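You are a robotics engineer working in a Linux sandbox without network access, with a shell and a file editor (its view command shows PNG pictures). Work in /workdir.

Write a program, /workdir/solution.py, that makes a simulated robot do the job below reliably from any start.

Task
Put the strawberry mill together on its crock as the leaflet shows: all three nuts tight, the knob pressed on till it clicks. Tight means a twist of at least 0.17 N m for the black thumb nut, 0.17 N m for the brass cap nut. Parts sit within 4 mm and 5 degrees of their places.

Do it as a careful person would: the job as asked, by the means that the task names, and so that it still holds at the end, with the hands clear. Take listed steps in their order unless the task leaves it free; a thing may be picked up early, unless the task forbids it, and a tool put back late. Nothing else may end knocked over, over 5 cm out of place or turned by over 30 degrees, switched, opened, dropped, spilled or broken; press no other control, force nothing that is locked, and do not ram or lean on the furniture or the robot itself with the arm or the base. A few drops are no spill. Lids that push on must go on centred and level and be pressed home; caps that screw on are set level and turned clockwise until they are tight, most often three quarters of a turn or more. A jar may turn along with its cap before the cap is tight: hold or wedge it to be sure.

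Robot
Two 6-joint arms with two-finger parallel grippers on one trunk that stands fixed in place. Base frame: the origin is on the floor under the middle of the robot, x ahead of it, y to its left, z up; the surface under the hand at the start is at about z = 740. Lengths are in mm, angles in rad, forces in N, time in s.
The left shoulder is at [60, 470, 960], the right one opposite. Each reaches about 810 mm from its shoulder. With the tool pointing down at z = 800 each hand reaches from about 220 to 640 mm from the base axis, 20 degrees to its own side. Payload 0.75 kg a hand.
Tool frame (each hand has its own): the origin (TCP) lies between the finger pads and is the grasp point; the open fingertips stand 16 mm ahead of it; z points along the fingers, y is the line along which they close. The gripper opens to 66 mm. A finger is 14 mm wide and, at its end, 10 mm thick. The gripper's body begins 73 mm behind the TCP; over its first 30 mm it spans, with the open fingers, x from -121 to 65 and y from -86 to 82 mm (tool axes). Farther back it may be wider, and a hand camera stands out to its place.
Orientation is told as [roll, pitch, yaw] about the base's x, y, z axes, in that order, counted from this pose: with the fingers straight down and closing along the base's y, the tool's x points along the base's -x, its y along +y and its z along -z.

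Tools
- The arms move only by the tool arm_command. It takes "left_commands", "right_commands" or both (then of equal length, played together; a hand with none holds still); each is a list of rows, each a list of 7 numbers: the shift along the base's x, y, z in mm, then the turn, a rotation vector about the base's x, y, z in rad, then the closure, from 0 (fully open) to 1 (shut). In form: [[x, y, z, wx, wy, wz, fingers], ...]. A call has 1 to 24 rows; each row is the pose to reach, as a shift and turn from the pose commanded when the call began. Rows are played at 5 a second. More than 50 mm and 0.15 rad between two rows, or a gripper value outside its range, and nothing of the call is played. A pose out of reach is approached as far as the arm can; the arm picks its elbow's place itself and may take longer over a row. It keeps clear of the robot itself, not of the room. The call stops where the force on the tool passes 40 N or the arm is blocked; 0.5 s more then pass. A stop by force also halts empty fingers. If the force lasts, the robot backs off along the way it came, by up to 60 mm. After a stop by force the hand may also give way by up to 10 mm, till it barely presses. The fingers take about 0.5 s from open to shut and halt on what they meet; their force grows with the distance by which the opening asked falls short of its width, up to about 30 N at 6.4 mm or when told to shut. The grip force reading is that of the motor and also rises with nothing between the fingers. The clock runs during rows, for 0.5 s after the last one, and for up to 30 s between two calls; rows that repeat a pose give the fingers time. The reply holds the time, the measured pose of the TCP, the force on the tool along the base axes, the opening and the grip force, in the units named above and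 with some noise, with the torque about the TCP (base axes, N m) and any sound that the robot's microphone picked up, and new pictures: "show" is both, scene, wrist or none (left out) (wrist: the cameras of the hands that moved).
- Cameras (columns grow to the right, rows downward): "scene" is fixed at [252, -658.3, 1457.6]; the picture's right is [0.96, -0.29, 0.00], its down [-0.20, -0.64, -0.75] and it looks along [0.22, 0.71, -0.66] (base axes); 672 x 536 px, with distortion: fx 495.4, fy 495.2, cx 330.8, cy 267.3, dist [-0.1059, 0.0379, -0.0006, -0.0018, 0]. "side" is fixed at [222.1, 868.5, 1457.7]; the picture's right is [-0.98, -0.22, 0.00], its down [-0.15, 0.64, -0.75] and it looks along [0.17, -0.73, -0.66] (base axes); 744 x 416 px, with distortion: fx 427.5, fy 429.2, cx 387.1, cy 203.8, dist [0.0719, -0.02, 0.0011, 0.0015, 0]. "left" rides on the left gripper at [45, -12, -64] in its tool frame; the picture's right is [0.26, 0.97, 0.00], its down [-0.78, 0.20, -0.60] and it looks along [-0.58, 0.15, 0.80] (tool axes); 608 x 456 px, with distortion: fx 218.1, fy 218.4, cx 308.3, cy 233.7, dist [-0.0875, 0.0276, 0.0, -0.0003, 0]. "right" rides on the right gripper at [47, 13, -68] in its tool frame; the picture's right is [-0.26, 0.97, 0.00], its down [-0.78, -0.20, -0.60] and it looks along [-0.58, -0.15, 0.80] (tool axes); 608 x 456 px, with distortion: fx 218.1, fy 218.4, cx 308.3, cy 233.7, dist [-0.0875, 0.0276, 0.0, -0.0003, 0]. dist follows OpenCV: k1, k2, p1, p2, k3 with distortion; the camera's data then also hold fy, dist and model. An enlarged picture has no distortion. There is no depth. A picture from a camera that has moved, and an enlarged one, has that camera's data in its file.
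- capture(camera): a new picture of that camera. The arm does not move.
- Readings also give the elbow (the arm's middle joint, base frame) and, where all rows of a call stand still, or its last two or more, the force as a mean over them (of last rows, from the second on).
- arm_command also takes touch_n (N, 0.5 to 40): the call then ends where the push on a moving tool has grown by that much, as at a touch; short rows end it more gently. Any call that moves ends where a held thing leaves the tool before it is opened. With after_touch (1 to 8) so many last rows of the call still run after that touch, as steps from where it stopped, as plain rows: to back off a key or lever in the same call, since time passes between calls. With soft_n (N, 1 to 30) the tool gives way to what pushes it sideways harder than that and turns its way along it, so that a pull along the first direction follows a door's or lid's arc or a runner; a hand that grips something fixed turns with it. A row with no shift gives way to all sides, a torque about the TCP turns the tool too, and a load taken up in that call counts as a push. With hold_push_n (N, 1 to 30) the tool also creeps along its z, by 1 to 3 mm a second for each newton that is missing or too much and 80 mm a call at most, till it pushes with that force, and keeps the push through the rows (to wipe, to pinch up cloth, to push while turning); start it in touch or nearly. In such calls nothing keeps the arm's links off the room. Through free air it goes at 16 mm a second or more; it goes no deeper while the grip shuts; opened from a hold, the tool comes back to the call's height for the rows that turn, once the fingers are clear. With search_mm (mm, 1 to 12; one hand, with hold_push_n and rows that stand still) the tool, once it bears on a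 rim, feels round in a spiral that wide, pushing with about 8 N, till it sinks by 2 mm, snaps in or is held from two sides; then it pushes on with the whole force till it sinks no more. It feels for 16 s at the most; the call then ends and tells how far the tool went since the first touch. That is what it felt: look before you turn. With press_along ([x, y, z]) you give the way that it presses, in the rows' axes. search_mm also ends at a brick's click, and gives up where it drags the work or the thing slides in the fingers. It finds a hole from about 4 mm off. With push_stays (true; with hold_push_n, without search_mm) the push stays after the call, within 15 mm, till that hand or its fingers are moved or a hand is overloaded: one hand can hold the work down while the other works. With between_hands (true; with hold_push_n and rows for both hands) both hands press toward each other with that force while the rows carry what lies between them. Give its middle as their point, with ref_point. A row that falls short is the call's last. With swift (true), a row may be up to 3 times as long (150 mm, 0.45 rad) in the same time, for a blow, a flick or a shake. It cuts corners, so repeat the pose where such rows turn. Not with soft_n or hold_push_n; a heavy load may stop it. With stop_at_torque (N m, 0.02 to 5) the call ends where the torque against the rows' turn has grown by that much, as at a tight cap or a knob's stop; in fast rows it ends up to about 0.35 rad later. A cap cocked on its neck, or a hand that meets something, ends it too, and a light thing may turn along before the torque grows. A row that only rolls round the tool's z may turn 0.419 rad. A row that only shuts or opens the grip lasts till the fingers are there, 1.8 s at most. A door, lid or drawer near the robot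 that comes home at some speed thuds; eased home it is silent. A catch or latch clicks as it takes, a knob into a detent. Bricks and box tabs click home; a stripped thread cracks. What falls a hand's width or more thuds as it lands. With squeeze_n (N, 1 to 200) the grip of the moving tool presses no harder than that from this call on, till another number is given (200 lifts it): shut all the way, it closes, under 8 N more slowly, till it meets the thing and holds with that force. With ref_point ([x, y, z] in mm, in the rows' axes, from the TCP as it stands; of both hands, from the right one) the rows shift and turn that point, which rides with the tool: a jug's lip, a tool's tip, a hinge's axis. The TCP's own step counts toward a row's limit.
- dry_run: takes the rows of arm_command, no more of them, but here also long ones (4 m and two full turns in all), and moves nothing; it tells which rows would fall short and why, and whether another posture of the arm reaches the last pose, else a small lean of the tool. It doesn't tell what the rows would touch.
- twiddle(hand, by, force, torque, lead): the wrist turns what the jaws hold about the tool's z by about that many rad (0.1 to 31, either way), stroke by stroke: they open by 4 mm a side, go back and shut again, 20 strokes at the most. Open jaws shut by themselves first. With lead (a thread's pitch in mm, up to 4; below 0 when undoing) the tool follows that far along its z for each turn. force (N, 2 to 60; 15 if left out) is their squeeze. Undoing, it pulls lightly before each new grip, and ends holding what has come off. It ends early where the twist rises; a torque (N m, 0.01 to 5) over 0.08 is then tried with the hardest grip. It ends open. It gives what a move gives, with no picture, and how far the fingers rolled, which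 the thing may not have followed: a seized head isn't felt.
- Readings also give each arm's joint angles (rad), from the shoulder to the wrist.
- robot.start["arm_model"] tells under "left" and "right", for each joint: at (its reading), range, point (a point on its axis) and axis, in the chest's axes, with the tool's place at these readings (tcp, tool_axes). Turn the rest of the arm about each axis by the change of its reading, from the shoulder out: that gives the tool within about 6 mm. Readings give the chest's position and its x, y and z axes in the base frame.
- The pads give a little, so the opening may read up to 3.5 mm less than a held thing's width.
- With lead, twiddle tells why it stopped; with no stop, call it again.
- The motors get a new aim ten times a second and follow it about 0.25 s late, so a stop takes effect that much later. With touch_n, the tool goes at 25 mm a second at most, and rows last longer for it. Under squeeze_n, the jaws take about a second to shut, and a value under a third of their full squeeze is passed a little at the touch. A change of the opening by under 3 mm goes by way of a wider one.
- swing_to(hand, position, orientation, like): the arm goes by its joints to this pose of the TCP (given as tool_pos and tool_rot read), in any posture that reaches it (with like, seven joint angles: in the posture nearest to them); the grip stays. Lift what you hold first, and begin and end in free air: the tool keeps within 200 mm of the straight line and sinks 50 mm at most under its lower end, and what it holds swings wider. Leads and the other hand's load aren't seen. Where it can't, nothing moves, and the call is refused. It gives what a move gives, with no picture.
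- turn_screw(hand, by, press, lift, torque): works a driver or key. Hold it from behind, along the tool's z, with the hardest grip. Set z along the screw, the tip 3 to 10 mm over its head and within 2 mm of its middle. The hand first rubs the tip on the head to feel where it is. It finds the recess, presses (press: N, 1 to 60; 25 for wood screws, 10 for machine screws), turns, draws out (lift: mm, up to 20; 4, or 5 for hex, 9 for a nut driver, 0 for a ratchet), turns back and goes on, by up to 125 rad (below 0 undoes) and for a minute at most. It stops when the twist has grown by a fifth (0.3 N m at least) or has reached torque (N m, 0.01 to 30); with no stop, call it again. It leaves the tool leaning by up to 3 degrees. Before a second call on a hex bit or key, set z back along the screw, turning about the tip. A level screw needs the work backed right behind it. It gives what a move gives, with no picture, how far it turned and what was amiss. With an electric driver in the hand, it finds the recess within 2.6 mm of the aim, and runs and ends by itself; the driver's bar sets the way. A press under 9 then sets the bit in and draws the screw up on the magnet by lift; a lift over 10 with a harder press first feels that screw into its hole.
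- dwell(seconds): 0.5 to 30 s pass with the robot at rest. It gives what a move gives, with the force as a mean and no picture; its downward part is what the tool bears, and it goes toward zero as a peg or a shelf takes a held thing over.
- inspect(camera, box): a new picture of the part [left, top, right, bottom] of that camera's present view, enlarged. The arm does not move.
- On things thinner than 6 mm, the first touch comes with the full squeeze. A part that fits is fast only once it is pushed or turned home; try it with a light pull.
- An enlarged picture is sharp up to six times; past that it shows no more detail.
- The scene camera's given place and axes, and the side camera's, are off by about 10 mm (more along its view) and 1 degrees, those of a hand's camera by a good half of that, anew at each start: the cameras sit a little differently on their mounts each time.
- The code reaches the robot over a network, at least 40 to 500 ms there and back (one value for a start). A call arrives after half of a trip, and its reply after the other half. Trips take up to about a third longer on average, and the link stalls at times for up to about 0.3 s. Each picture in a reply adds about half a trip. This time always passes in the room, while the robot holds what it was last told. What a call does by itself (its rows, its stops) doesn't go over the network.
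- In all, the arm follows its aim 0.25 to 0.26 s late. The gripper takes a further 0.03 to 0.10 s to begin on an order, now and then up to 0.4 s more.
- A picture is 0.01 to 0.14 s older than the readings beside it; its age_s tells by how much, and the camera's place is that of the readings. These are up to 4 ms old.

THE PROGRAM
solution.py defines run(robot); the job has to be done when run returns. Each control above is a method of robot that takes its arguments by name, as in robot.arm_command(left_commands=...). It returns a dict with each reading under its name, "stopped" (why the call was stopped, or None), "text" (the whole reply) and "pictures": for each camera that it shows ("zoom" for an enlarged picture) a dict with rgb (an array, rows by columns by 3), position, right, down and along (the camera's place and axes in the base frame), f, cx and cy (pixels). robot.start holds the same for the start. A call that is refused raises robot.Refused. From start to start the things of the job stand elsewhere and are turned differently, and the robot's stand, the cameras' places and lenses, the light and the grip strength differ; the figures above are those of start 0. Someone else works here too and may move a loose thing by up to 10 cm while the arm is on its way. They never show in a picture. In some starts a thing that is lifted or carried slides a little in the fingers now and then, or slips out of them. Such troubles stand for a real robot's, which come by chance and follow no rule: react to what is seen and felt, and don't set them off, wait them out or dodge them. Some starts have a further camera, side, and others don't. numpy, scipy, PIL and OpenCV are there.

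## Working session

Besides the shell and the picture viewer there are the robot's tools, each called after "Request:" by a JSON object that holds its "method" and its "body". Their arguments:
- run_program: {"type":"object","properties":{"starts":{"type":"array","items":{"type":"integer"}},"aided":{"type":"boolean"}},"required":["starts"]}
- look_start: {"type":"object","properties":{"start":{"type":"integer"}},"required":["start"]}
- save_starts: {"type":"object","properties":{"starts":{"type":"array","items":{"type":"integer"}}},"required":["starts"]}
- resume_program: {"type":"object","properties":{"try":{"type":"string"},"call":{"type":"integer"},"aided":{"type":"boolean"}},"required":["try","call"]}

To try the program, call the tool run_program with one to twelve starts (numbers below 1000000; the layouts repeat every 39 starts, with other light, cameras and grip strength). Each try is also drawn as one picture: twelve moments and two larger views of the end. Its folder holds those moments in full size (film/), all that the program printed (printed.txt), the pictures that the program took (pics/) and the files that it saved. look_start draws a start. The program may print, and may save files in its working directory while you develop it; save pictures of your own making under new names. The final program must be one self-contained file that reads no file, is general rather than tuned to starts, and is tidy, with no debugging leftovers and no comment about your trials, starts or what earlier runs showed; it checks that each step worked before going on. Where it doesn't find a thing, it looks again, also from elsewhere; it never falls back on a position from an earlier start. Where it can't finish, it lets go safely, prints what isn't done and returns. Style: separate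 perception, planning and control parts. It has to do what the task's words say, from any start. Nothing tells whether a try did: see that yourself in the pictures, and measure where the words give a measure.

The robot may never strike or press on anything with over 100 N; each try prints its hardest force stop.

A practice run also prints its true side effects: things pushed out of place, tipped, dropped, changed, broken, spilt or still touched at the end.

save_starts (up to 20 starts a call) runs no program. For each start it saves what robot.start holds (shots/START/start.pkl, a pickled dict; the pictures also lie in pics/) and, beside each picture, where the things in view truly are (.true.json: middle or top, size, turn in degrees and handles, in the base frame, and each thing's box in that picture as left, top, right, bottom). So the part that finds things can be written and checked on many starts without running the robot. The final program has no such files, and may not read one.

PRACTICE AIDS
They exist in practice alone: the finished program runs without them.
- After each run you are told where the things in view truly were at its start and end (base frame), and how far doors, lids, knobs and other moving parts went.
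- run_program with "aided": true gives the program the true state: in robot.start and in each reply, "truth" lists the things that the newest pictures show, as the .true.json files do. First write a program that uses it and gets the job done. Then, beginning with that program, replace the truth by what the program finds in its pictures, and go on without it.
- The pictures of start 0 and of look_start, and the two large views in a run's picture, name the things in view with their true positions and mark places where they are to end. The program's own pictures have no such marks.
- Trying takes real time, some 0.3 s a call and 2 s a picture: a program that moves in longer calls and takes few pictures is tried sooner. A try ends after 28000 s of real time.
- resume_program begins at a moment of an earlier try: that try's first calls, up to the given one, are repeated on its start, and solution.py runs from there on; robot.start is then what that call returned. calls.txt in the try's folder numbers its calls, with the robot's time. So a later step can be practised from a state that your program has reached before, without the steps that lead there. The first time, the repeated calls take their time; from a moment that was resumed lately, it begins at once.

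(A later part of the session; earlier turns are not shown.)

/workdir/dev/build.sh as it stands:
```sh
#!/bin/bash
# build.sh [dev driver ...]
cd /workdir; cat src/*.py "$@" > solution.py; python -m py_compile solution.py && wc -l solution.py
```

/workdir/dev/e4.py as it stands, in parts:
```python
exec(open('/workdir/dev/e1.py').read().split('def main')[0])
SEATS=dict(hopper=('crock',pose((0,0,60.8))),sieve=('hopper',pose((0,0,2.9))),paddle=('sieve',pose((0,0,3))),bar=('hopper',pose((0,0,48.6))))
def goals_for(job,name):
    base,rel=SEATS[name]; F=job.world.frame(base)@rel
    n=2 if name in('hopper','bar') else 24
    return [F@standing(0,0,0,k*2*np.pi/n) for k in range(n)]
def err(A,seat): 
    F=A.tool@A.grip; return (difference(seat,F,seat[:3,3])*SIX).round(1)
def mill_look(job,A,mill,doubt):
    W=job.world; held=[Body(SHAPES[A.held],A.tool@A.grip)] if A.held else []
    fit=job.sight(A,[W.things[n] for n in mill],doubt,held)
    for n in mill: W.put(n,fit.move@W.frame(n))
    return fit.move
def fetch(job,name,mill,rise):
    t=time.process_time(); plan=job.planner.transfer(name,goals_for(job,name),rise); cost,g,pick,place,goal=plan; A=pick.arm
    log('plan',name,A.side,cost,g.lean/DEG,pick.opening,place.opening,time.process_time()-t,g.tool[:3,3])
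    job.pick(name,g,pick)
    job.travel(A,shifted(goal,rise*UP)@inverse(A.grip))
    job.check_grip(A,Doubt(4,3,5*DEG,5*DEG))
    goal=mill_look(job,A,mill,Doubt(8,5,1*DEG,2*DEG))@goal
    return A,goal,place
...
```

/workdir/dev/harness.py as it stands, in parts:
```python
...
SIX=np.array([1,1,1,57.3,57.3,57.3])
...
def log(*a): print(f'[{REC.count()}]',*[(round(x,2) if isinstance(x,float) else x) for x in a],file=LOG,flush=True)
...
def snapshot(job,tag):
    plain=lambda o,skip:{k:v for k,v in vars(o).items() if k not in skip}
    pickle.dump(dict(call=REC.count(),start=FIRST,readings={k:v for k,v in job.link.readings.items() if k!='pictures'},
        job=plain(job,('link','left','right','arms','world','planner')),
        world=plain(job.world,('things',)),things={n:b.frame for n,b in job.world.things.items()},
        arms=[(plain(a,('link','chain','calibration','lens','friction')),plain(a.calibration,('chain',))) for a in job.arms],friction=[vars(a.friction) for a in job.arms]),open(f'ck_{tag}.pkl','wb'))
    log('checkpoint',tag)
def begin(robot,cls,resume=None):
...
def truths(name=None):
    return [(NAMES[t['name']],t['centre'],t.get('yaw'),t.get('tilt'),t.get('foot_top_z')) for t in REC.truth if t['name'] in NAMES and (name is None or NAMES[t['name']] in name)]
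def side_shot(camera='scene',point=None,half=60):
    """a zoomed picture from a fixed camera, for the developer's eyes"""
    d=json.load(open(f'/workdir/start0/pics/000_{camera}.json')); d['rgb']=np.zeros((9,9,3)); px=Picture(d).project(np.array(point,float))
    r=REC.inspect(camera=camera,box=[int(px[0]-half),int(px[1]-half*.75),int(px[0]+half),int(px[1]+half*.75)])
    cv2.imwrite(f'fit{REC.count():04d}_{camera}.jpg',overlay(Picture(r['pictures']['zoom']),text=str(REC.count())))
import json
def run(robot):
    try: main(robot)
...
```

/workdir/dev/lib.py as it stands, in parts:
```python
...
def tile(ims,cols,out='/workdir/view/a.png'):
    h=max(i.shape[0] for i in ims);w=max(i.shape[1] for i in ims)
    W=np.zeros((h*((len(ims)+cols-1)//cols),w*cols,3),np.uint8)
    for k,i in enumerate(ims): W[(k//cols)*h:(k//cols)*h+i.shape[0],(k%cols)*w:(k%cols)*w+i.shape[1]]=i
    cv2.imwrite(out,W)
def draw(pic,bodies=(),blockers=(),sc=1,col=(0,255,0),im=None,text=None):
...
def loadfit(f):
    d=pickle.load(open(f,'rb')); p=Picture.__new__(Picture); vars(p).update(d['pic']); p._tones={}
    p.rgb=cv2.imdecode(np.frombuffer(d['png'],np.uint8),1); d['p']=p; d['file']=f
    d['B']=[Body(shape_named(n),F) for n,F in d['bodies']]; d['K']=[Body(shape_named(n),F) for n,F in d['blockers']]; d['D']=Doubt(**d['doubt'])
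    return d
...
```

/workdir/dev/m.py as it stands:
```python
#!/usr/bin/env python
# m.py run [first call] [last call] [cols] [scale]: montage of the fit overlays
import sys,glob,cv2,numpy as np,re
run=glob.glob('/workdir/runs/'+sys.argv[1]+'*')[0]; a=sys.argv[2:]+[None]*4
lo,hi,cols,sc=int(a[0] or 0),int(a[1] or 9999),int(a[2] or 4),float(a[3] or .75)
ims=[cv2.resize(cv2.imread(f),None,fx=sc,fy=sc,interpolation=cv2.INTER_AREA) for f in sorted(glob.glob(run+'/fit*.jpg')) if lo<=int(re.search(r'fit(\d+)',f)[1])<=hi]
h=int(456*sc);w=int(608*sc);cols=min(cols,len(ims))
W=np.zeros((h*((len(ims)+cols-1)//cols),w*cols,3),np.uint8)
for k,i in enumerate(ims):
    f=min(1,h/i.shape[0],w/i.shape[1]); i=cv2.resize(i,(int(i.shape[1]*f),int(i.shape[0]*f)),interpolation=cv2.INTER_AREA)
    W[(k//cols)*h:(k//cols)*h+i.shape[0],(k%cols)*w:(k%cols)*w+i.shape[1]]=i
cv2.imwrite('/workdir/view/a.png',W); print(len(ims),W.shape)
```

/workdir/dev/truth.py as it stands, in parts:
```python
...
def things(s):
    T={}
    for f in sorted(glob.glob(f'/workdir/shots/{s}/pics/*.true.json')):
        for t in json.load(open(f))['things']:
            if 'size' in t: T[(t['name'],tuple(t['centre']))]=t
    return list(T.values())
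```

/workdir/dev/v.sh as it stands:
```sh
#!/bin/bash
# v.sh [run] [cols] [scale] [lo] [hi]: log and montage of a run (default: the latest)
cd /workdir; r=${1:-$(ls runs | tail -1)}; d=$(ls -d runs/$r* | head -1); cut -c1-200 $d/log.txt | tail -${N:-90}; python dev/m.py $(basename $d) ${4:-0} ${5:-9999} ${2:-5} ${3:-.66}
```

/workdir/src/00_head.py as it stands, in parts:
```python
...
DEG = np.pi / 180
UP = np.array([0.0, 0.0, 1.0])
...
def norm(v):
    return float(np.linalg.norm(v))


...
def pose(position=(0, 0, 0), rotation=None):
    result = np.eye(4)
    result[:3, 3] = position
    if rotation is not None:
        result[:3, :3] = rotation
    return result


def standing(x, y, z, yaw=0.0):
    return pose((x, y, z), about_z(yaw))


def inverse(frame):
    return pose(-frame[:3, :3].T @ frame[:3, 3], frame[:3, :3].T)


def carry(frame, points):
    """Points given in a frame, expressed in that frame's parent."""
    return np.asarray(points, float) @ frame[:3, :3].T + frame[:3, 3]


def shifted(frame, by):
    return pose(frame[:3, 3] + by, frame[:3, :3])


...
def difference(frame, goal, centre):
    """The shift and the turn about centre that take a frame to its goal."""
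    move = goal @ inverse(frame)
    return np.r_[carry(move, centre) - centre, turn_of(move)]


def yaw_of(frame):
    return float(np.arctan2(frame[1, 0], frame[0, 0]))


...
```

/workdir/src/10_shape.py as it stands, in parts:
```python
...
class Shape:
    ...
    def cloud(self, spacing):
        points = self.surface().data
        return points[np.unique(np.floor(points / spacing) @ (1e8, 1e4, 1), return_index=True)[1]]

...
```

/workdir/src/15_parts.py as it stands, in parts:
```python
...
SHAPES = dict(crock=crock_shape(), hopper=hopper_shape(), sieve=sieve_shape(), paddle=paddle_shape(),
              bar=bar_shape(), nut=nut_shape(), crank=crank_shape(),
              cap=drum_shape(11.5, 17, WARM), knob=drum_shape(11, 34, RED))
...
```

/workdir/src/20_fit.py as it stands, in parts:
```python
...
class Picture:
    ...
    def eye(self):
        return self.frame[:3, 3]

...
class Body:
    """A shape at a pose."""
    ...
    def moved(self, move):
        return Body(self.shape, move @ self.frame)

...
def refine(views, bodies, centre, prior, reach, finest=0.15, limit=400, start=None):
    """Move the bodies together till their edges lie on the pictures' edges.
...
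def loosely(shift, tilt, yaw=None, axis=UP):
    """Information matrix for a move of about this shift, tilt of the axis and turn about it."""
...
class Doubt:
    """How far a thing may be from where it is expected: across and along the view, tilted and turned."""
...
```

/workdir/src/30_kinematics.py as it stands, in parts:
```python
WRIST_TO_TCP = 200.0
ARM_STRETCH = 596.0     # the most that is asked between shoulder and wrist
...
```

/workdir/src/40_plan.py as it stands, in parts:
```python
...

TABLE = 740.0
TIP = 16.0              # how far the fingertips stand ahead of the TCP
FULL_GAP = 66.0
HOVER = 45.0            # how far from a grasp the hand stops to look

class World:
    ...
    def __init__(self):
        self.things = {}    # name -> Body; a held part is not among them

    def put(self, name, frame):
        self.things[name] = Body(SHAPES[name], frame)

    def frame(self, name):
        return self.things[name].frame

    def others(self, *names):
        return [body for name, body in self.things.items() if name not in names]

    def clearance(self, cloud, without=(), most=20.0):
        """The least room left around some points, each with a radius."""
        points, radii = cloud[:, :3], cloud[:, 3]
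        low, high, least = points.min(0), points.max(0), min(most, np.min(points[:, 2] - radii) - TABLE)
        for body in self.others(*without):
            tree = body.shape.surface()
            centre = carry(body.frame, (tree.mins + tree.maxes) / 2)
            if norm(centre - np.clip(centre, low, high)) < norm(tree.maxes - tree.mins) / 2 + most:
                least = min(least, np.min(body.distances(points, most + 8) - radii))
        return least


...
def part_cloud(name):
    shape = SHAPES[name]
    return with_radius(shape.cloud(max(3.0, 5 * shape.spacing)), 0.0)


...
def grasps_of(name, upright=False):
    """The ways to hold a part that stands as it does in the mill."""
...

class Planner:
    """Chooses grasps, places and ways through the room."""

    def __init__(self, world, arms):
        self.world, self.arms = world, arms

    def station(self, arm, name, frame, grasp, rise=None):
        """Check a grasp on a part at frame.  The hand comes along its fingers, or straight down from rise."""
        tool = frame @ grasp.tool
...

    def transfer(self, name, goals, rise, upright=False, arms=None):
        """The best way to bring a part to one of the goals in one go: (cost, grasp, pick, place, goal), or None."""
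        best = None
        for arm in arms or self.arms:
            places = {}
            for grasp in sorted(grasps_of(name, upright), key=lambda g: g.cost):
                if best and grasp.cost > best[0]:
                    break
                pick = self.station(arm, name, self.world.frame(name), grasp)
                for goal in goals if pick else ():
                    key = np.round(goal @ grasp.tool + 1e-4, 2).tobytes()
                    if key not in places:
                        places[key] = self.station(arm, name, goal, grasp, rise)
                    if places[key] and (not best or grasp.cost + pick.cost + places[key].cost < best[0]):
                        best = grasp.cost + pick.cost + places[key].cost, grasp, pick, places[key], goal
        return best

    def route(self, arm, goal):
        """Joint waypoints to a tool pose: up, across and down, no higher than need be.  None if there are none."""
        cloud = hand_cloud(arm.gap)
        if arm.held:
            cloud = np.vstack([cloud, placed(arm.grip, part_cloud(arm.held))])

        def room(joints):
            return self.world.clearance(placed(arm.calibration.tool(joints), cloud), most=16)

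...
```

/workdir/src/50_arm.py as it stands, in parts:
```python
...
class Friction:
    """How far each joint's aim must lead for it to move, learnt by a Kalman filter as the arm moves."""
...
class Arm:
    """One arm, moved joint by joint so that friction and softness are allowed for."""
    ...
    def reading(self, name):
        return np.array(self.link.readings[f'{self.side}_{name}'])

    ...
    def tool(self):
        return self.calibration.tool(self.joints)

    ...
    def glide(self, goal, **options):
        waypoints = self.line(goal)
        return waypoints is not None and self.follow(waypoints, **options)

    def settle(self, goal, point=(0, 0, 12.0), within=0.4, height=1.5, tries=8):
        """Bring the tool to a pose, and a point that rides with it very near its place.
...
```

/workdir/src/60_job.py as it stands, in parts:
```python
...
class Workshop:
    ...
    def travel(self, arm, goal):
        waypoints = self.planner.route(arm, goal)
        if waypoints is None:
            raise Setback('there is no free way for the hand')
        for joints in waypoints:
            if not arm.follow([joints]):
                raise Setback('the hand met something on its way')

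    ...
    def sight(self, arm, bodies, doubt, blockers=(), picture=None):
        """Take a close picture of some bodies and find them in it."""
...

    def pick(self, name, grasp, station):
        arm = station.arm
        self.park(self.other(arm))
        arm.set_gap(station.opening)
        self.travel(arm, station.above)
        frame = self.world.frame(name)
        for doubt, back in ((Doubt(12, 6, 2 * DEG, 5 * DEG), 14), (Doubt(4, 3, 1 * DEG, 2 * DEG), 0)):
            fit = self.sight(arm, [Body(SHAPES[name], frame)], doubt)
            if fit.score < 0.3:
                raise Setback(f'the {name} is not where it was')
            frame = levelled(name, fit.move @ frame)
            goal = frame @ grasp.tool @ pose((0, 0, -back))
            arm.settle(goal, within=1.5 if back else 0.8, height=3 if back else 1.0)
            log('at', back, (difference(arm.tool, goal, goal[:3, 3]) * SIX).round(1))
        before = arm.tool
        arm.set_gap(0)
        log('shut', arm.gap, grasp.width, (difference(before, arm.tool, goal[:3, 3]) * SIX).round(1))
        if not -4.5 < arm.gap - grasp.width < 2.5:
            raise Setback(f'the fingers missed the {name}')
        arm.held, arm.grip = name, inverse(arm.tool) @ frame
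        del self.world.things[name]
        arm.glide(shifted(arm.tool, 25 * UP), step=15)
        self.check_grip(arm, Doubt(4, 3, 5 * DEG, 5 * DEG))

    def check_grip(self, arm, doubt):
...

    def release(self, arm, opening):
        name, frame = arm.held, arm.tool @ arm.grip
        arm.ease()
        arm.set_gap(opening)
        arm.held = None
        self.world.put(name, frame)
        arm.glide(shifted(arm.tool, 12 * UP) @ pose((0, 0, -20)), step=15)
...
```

View /workdir/view/a.png

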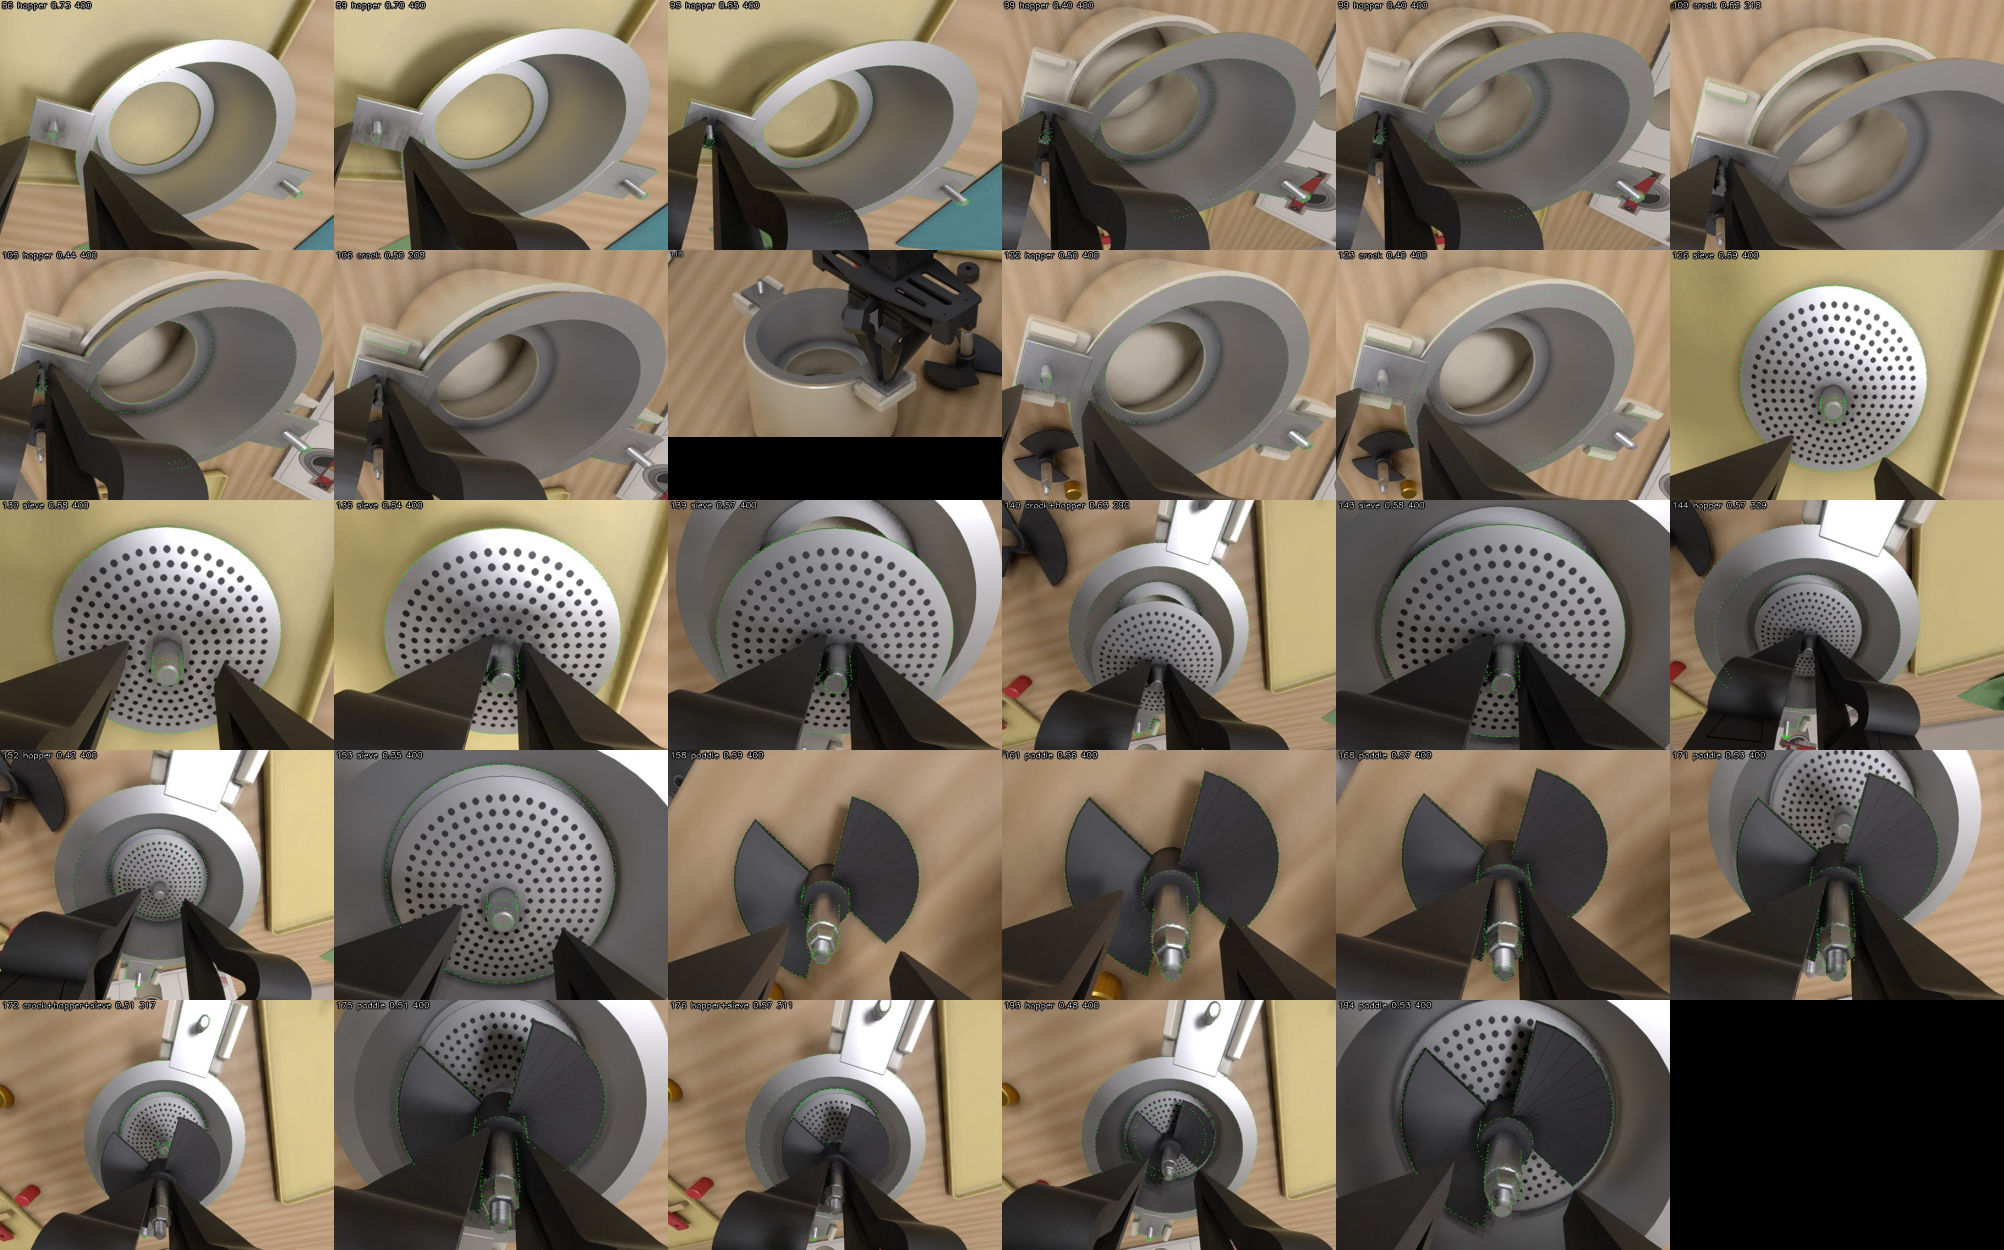

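```bash
cd /workdir; cat > dev/h1.py <<'E'
exec(open('/workdir/dev/lib.py').read())
R='/workdir/runs/016_start0/'
h=loadfit(R+'fit0152_hopper.pkl'); s=loadfit(R+'fit0153_sieve.pkl')
H=h['move']@h['B'][0].frame
print(difference(np.eye(4),inverse(H)@s['B'][0].frame,np.zeros(3)))
S=H@pose((0,0,2.9))
B=[Body(SHAPES['sieve'],S)]
f=refine([(s['p'],s['K']+[Body(SHAPES['hopper'],H)])],B,B[0].middle,loosely((2,2,0.05),0.05*DEG),1.5,0.12)
print(f.score,difference(np.eye(4),inverse(H)@f.move@S,np.zeros(3)))
f2=refine([(s['p'],s['K']+[Body(SHAPES['hopper'],H)])],[B[0].moved(f.move)],B[0].middle,loosely((2,2,2),0.05*DEG),1,0.12)
print(f2.score,difference(np.eye(4),inverse(H)@f2.move@f.move@S,np.zeros(3)))
im=draw(s['p'],[B[0].moved(f.move)],s['K'],sc=2); im=draw(s['p'],[Body(SHAPES['hopper'],H)],s['K']+[B[0].moved(f.move)],sc=2,col=(0,0,255),im=im)
tile([im,draw(h['p'],[Body(SHAPES['hopper'],H)],h['K'],sc=2)[:,200:1050]],2)
E
python dev/h1.py
```

```text
[-0.81 -0.58  5.06 -0.    0.   -1.31]
0.21575595951846302 [-0.65 -0.67  2.92 -0.    0.    0.  ]
0.23515664373097925 [-0.29 -0.54  3.66 -0.    0.    0.  ]
```

View /workdir/view/a.png

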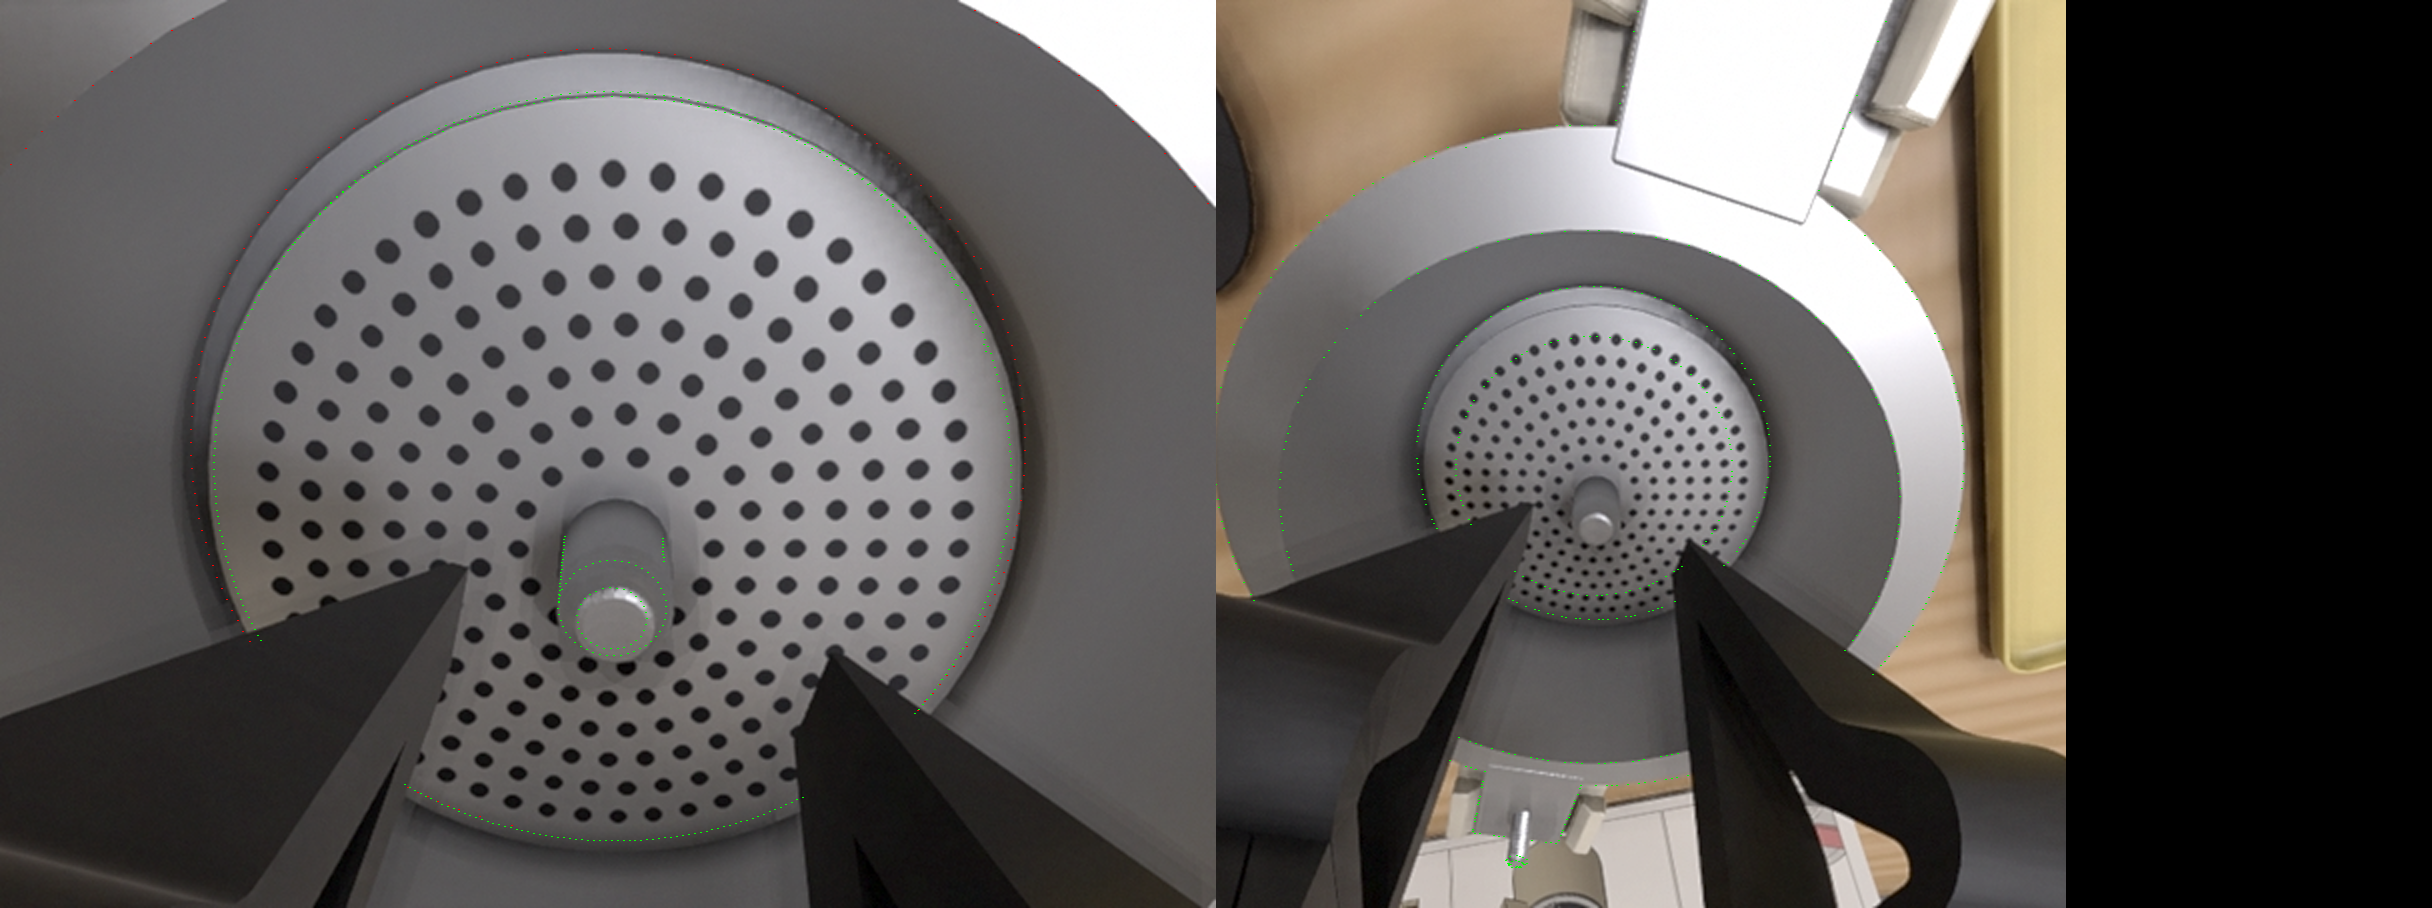

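```bash
cd /workdir; python - <<'E'
p='src/40_plan.py'; s=open(p).read()
s=s.replace('''    def clearance(self, cloud, without=(), most=20.0):''','''    def support(self, point):
        """The height of the table or the tray under a point."""
        trays = [body for name, body in self.things.items() if 'tray' in name]
        return TABLE + TRAY_FLOOR * any(np.all(np.abs(carry(inverse(t.frame), point)[:2]) < (160, 120)) for t in trays)

    def floor_plan(self, *without):
        """What stands up from the table or a tray, seen from above, as a search tree."""
        points = np.vstack([carry(b.frame, b.shape.cloud(5.0)) for b in self.others(*without)])
        return cKDTree(points[points[:, 2] > TABLE + TRAY_FLOOR + 4, :2])

    def inside_table(self, points):
        """How far some points lie within the stretch of table that the things on it have shown."""
        return np.min(-points[..., :2] @ self.table[:, :2].T - self.table[:, 2], axis=-1)

    def note_table(self):
        points = np.vstack([carry(b.frame, b.shape.cloud(5.0)) for b in self.things.values()])
        self.table = ConvexHull(points[points[:, 2] < TABLE + 6, :2]).equations

    def clearance(self, cloud, without=(), most=20.0):''')
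s=s.replace("TABLE = 740.0\n","TABLE = 740.0\nTRAY_FLOOR = 4.0\n")
s=s.replace('''        self.things = {}    # name -> Body; a held part is not among them
''','''        self.things = {}    # name -> Body; a held part is not among them
        self.table = None   # the edges of the known table top, as line equations
''')
a=s.index("    def transfer("); b=s.index("    def route(")
s=s[:a]+'''    def transfer(self, name, start, goals, rise, upright=False, limit=np.inf):
        """The best way to bring a part from start to one of the goals in one go, or None."""
        best = None
        for arm in self.arms:
            places = {}
            for grasp in sorted(grasps_of(name, upright), key=lambda g: g.cost):
                if grasp.cost > limit:
                    break
                if not any(within_reach(arm, goal @ grasp.tool) for goal in goals):
                    continue
                pick = self.station(arm, name, start, grasp)
                for goal in goals if pick and grasp.cost + pick.cost < limit else ():
                    key = np.round(goal @ grasp.tool + 1e-4, 2).tobytes()
                    if key not in places:
                        places[key] = self.station(arm, name, goal, grasp, rise)
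                    if places[key] and grasp.cost + pick.cost + places[key].cost < limit:
                        best = Transfer(name, grasp, pick, places[key], goal)
                        limit = best.cost - 0.02
        return best

    def spots(self, name, near):
        """Free places for a part, those with the least of near(point) first."""
        plan, footprint = self.world.floor_plan(name), part_cloud(name)[::7, :3]
        mill = self.world.frame('crock')[:2, 3]
        grid = [np.array([x, y, TABLE]) for x in range(200, 700, 15) for y in range(-600, 600, 15)]
        grid = [p for p in grid if self.world.inside_table(p) > 10 and plan.query(p[:2])[0] > 35]
        found = []
        for point in sorted(grid, key=lambda p: near(p) + max(0.0, 190 - norm(p[:2] - mill))):
            frames = [standing(*point[:2], self.world.support(point), yaw) for yaw in np.arange(12) * 30 * DEG]
            frames = [f for f in frames if plan.query(carry(f, footprint)[:, :2])[0].min() > 18
                      and self.world.inside_table(carry(f, footprint)).min() > -15]
            if frames and all(norm(point - other) > 40 for other in found):
                found.append(point)
                yield frames

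    def relay(self, name, goals, rise, upright, limit=np.inf):
        """The first leg of the best way to bring a part to a goal by way of a free spot, or None."""
        start, best = self.world.frame(name), None
        giver, taker = (min(self.arms, key=lambda arm: norm(frame[:3, 3] - arm.shoulder)) for frame in (start, goals[0]))

        def awkward(point):
            return max(0.0, norm((point - taker.shoulder)[:2]) - 530) * (3 if upright else 1) + max(
                0.0, norm((point - giver.shoulder)[:2]) - 530) + 0.1 * norm(point - start[:3, 3])

        for count, frames in enumerate(itertools.islice(self.spots(name, awkward), 12)):
            for choice in [[frame] for frame in frames] if name in ('bar', 'crank') else [frames]:
                second = self.transfer(name, choice[0], goals, rise, upright, limit)
                first = second and self.transfer(name, start, choice, SET_DOWN_RISE, limit=limit - second.cost)
                if first:
                    best, limit = first, first.cost + second.cost - 0.1
            if best and (count > 2 or limit < 1):
                break
        return best

'''+s[b:]
s=s.replace('''class Planner:''','''class Transfer:
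    """A part's way in one hand from where it is to a goal."""

    def __init__(self, name, grasp, pick, place, goal):
        self.name, self.grasp, self.pick, self.place, self.goal = name, grasp, pick, place, goal
        self.arm, self.cost = pick.arm, grasp.cost + pick.cost + place.cost


def within_reach(arm, tool):
    return norm(tool[:3, 3] - WRIST_TO_TCP * tool[:3, 2] - arm.shoulder) < ARM_STRETCH + 10


class Planner:''')
s=s.replace("HOVER = 45.0 ","SET_DOWN_RISE = 25.0\nHOVER = 45.0 ")
open(p,'w').write(s)

p='src/60_job.py'; s=open(p).read()
s=s.replace('''    def pick(self, name, grasp, station):
        arm = station.arm
''','''    def pick(self, name, grasp, station):
        arm = station.arm
''')
s=s.replace('''    def release(self''','''    def height(self, arm, seat):
        """How far the held part is above its seat."""
        return float((inverse(seat) @ arm.tool @ arm.grip)[2, 3])

    def lower(self, arm, seat, force=3.0, step=5.0):
        """Lower the held part towards its seat till it rests on something."""
        pressing = False
        while True:
            before = self.height(arm, seat)
            goal = seat @ pose((0, 0, before - (1.5 if pressing else step))) @ inverse(arm.grip)
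            arm.glide(goal, step=8, free=False, force=-force * UP if pressing else None)
            height = self.height(arm, seat)
            log('down', pressing, err(arm, seat), arm.reading('contact_force'))
            if (pressing and before - height < 0.7) or height < -8:
                return height
            pressing = before - height < step / 2

    def set_down(self, transfer):
        arm = transfer.arm
        self.travel(arm, shifted(transfer.goal, SET_DOWN_RISE * UP) @ inverse(arm.grip))
        self.check_grip(arm, Doubt(4, 3, 5 * DEG, 5 * DEG))
        arm.glide(shifted(transfer.goal, 5 * UP) @ inverse(arm.grip), step=12)
        self.lower(arm, transfer.goal, 1.5)
        self.release(arm, transfer.place.opening)

    def release(self''')
open(p,'w').write(s)

p='dev/harness.py'; s=open(p).read()
s=s.replace("import json\ndef run","""def err(A,seat):
    F=A.tool@A.grip; return (difference(seat,F,seat[:3,3])*SIX).round(1)
MOVES=open('moves.txt','w'); _follow=Arm.follow
def follow(self,waypoints,**k):
    q=self.joints; l=self.friction.lead.copy(); r=_follow(self,waypoints,**k); f=lambda v:' '.join(f'{x*1000:6.1f}' for x in v)
    print(REC.count(),self.side[0],'F' if k.get('free',True) else 'c',len(waypoints),'want',f(waypoints[-1]-q),'| miss',f(self.joints-waypoints[-1]),'| lead',f(self.friction.lead),'| band',f(self.friction.band),file=MOVES,flush=True); return r
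Arm.follow=follow
import json
def run""")
open(p,'w').write(s)
s=open('dev/e4.py').read().split('def main')[0]
a=s.index('def err'); b=s.index('def mill_look'); s=s[:a]+s[b:]
s=s.replace("bar=('hopper',pose((0,0,48.6))))","bar=('hopper',pose((0,0,48.6))),nut=('hopper',pose((86.2,0,54.6))),crank=('paddle',standing(0,0,52,0)),cap=('paddle',pose((0,0,59.6))),knob=('crank',pose((54.3,0,7.6)))); SEATS['second nut']=('hopper',pose((-86.2,0,54.6)))")
s=s.replace("n=2 if name in('hopper','bar') else 24","n=2 if name in('hopper','bar') else 6 if name=='crank' else 24")
a=s.index("def fetch"); b=s.index("    job.pick(")
s=s[:a]+'''def fetch(job,name,mill,rise,upright=False):
    W=job.world
    while True:
        t=time.process_time(); T=job.planner.transfer(name,W.frame(name),goals_for(job,name),rise,upright,2.0)
        direct=T is not None
        if not direct: T=job.planner.relay(name,goals_for(job,name),rise,upright)
        g,pick,place,goal,A=T.grasp,T.pick,T.place,T.goal,T.arm
        log('plan',name,direct,A.side,T.cost,g.lean/DEG,pick.opening,place.opening,time.process_time()-t,goal[:3,3],yaw_of(goal)/DEG)
        if direct: break
        job.pick(name,g,pick); job.set_down(T); log(truths(name.split()[-1]),W.frame(name)[:3,3])
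'''+s[b:]
open('dev/e4.py','w').write(s)
E
cat > dev/e6.py <<'E'
def main(robot):
    job=begin(robot,Workshop,('016_start0','paddle')); W=job.world; W.note_table()
    for A in job.arms: A.friction=Friction()
    W.put('sieve',W.frame('paddle')@pose((0,0,-3)))
    mill=['crock','hopper','sieve','paddle']
    A,goal,place=fetch(job,'bar',mill,36); snapshot(job,'bar_above')
    log(truths())
    A.settle(shifted(goal,28*UP)@inverse(A.grip),A.grip[:3,3],1); log(err(A,goal))
    job.check_grip(A,Doubt(3,2,2*DEG,2*DEG)); goal=mill_look(job,A,['hopper'],Doubt(4,3,1*DEG,2*DEG))@goal
    mill_look(job,A,['paddle'],Doubt(3,2,1*DEG,2*DEG)); log('shaft',carry(inverse(goal)@W.frame('paddle'),(0,0,60)))
    A.settle(shifted(goal,25*UP)@inverse(A.grip),A.grip[:3,3],0.5); log(err(A,goal))
    job.lower(A,goal,3); snapshot(job,'bar_down')
    job.check_grip(A,Doubt(3,2,2*DEG,2*DEG)); log(truths(['bar','hopper','paddle']))
    side_shot('side',goal[:3,3],50); side_shot('scene',goal[:3,3],56)
E
dev/build.sh dev/harness.py dev/e4.py dev/e6.py
```

```text
1764 solution.pyTraceback (most recent call last):
  File "<stdin>", line 144, in <module>
ValueError: substring not found
```

Request:
{"method": "resume_program", "body": {"try": "016_start0", "call": 194, "aided": true}}

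```text
start 0: the program ran to its end; ended at 336 s after 0 calls; force stops 0; side effects: none; picture: runs/017_start0/film.png
truly, at the start (base frame, mm): stoneware crock middle [507.0, 45.0, 795.0], turned 165.0 degrees; mill hopper middle [552.0, 467.0, 775.0], turned -95.0 degrees; sieve disc middle [369.0, 451.0, 754.0], turned 96.0 degrees; mill paddle middle [322.0, 53.0, 773.0], turned -3.0 degrees; red bridge bar middle [434.0, -213.0, 759.0], turned -1.0 degrees; mill crank middle [425.0, -318.0, 757.0], turned -93.0 degrees; black thumb nut middle [344.0, -103.0, 747.0], turned -62.0 degrees; black thumb nut middle [404.0, -167.0, 751.0], turned 153.0 degrees; brass cap nut middle [337.0, -21.0, 748.0], turned 6.0 degrees; red crank knob middle [462.0, -93.0, 757.0], turned -96.0 degrees; yellow hopper tray middle [459.0, 405.0, 749.0], turned -84.0 degrees; yellow crank tray middle [433.0, -263.0, 748.0], turned -91.0 degrees
truly, at the end (base frame, mm): stoneware crock middle [442.0, 155.0, 795.0], turned 146.0 degrees; mill hopper middle [439.0, 156.0, 831.0], turned 146.0 degrees; sieve disc middle [438.0, 157.0, 813.0], turned 70.0 degrees; mill paddle middle [438.0, 157.0, 839.0], turned 26.0 degrees; red bridge bar middle [434.0, -213.0, 759.0], turned -1.0 degrees; mill crank middle [425.0, -318.0, 757.0], turned -93.0 degrees; black thumb nut middle [344.0, -103.0, 747.0], turned -62.0 degrees; black thumb nut middle [404.0, -167.0, 751.0], turned 153.0 degrees; brass cap nut middle [337.0, -21.0, 748.0], turned 6.0 degrees; red crank knob middle [462.0, -93.0, 757.0], turned -96.0 degrees; yellow hopper tray middle [459.0, 405.0, 749.0], turned -84.0 degrees; mill leaflet middle [779.0, 7.0, 873.0], turned -91.0 degrees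; yellow crank tray middle [433.0, -263.0, 748.0], turned -91.0 degrees
Traceback (most recent call last):
  File "solution.py", line 1693, in run
    try: main(robot)
         ~~~~^^^^^^^
  File "solution.py", line 1756, in main
    A,goal,place=fetch(job,'bar',mill,36); snapshot(job,'bar_above')
                 ~~~~~^^^^^^^^^^^^^^^^^^^
  File "solution.py", line 1710, in fetch
    t=time.process_time(); plan=job.planner.transfer(name,goals_for(job,name),rise); cost,g,pick,place,goal=plan; A=pick.arm
                                ~~~~~~~~~~~~~~~~~~~~^^^^^^^^^^^^^^^^^^^^^^^^^^^^^^^
TypeError: Planner.transfer() missing 1 required positional argument: 'rise'
```

```bash
cd /workdir; dev/v.sh 017 5 .66; cat runs/017*/moves.txt
```

```text
[194] Traceback (most recent call last):
  File "solution.py", line 1693, in run
    try: main(robot)
         ~~~~^^^^^^^
  File "solution.py", line 1756, in main
    A,goal,place=fetch(job,'bar',mill,36); snapshot(job,'bar_above')
                 ~~~~~^^^^^^^^^^^^^^^^^^^
  File "solution.py", line 1710, in fetch
    t=time.process_time(); plan=job.planner.transfer(name,goals_for(job,name),rise); cost,g,pick,place,goal=plan; A=pick.arm
                                ~~~~~~~~~~~~~~~~~~~~^^^^^^^^^^^^^^^^^^^^^^^^^^^^^^^
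TypeError: Planner.transfer() missing 1 required positional argument: 'rise'
Traceback (most recent call last):
  File "/workdir/dev/m.py", line 8, in <module>
    W=np.zeros((h*((len(ims)+cols-1)//cols),w*cols,3),np.uint8)
                   ~~~~~~~~~~~~~~~~~^^~~~~
ZeroDivisionError: integer division or modulo by zero
```

View /workdir/view/a.png

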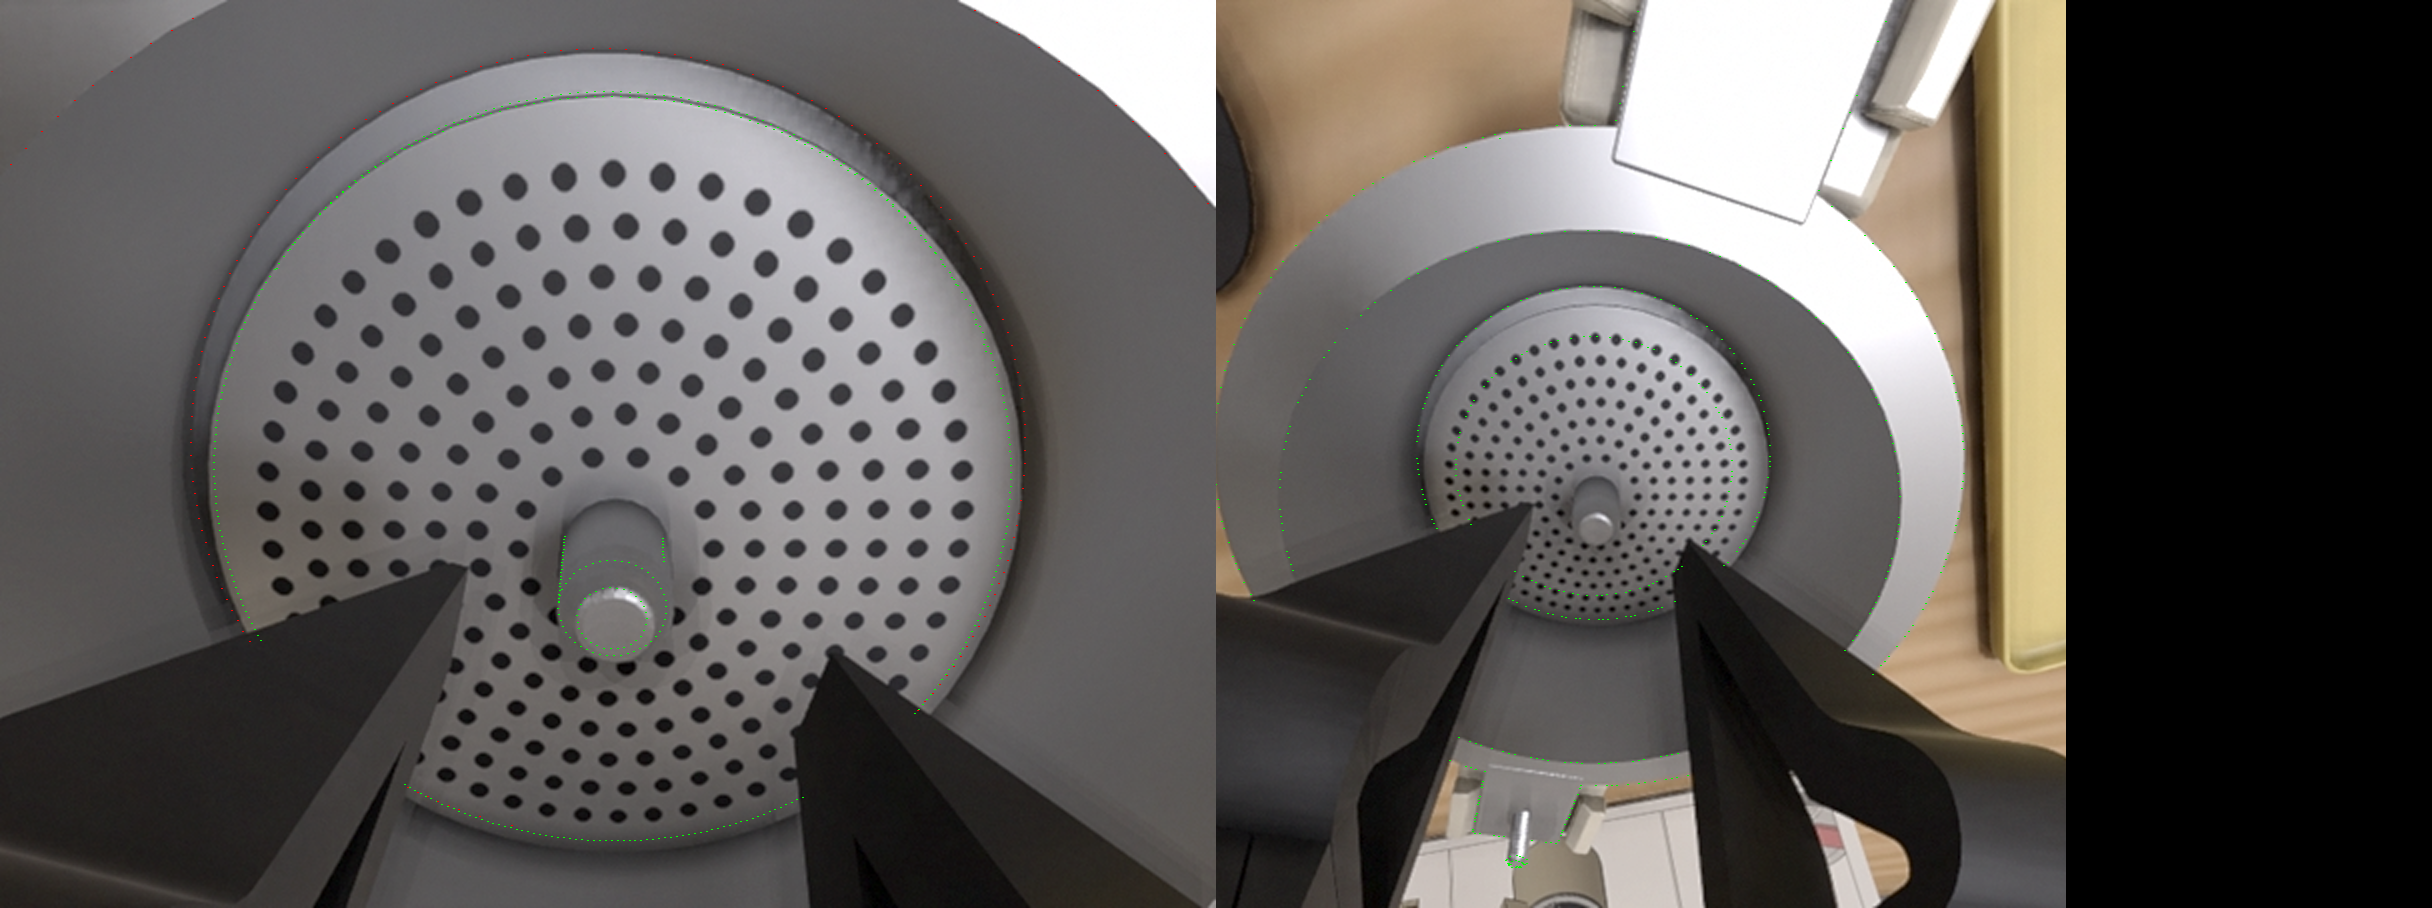

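```bash
cd /workdir; cat > dev/help.py <<'E'

SEATS={'hopper':('crock',pose((0,0,60))),'sieve':('hopper',pose((0,0,3))),'paddle':('sieve',pose((0,0,3))),'bar':('hopper',pose((0,0,48.6))),
 'nut':('hopper',pose((86.2,0,54.6))),'second nut':('hopper',pose((-86.2,0,54.6))),'crank':('paddle',standing(0,0,52,0)),'cap':('paddle',pose((0,0,59.6))),'knob':('crank',pose((54.3,0,7.6)))}
def goals_for(job,name):
    base,rel=SEATS[name]; F=job.world.frame(base)@rel
    n=2 if name in('hopper','bar') else 6 if name=='crank' else 24
    return [F@standing(0,0,0,k*2*np.pi/n) for k in range(n)]
def mill_look(job,A,mill,doubt):
    W=job.world; held=[Body(SHAPES[A.held],A.tool@A.grip)] if A.held else []
    fit=job.sight(A,[W.things[n] for n in mill],doubt,held+[W.things[n] for n in job.mill if n not in mill])
    for n in mill: W.put(n,fit.move@W.frame(n))
    return fit.move
def fetch(job,name,rise,upright=False,goals=None):
    W=job.world; goals=goals or goals_for(job,name)
    while True:
        t=time.process_time(); T=job.planner.transfer(name,W.frame(name),goals,rise,upright,2.0)
        direct=T is not None
        if not direct: T=job.planner.relay(name,goals,rise,upright)
        g,pick,place,goal,A=T.grasp,T.pick,T.place,T.goal,T.arm
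        log('plan',name,direct,A.side,T.cost,g.lean/DEG,pick.opening,place.opening,time.process_time()-t,goal[:3,3],yaw_of(goal)/DEG)
        job.pick(name,g,pick)
        if direct: break
        job.set_down(T); log(truths(name.split()[-1]),W.frame(name)[:3,3])
    job.travel(A,shifted(goal,rise*UP)@inverse(A.grip))
    job.check_grip(A,Doubt(4,3,5*DEG,5*DEG))
    goal=mill_look(job,A,job.mill,Doubt(8,5,1*DEG,2*DEG))@goal
    job.goal,job.opening=goal,place.opening
    return A,goal,place
E
sed -i "s/    mill=\['crock','hopper','sieve','paddle'\]/    job.mill=['crock','hopper','sieve','paddle']/; s/fetch(job,'bar',mill,36)/fetch(job,'bar',36)/" dev/e6.py
dev/build.sh dev/harness.py dev/help.py dev/e6.py
```

```text
1737 solution.py
```

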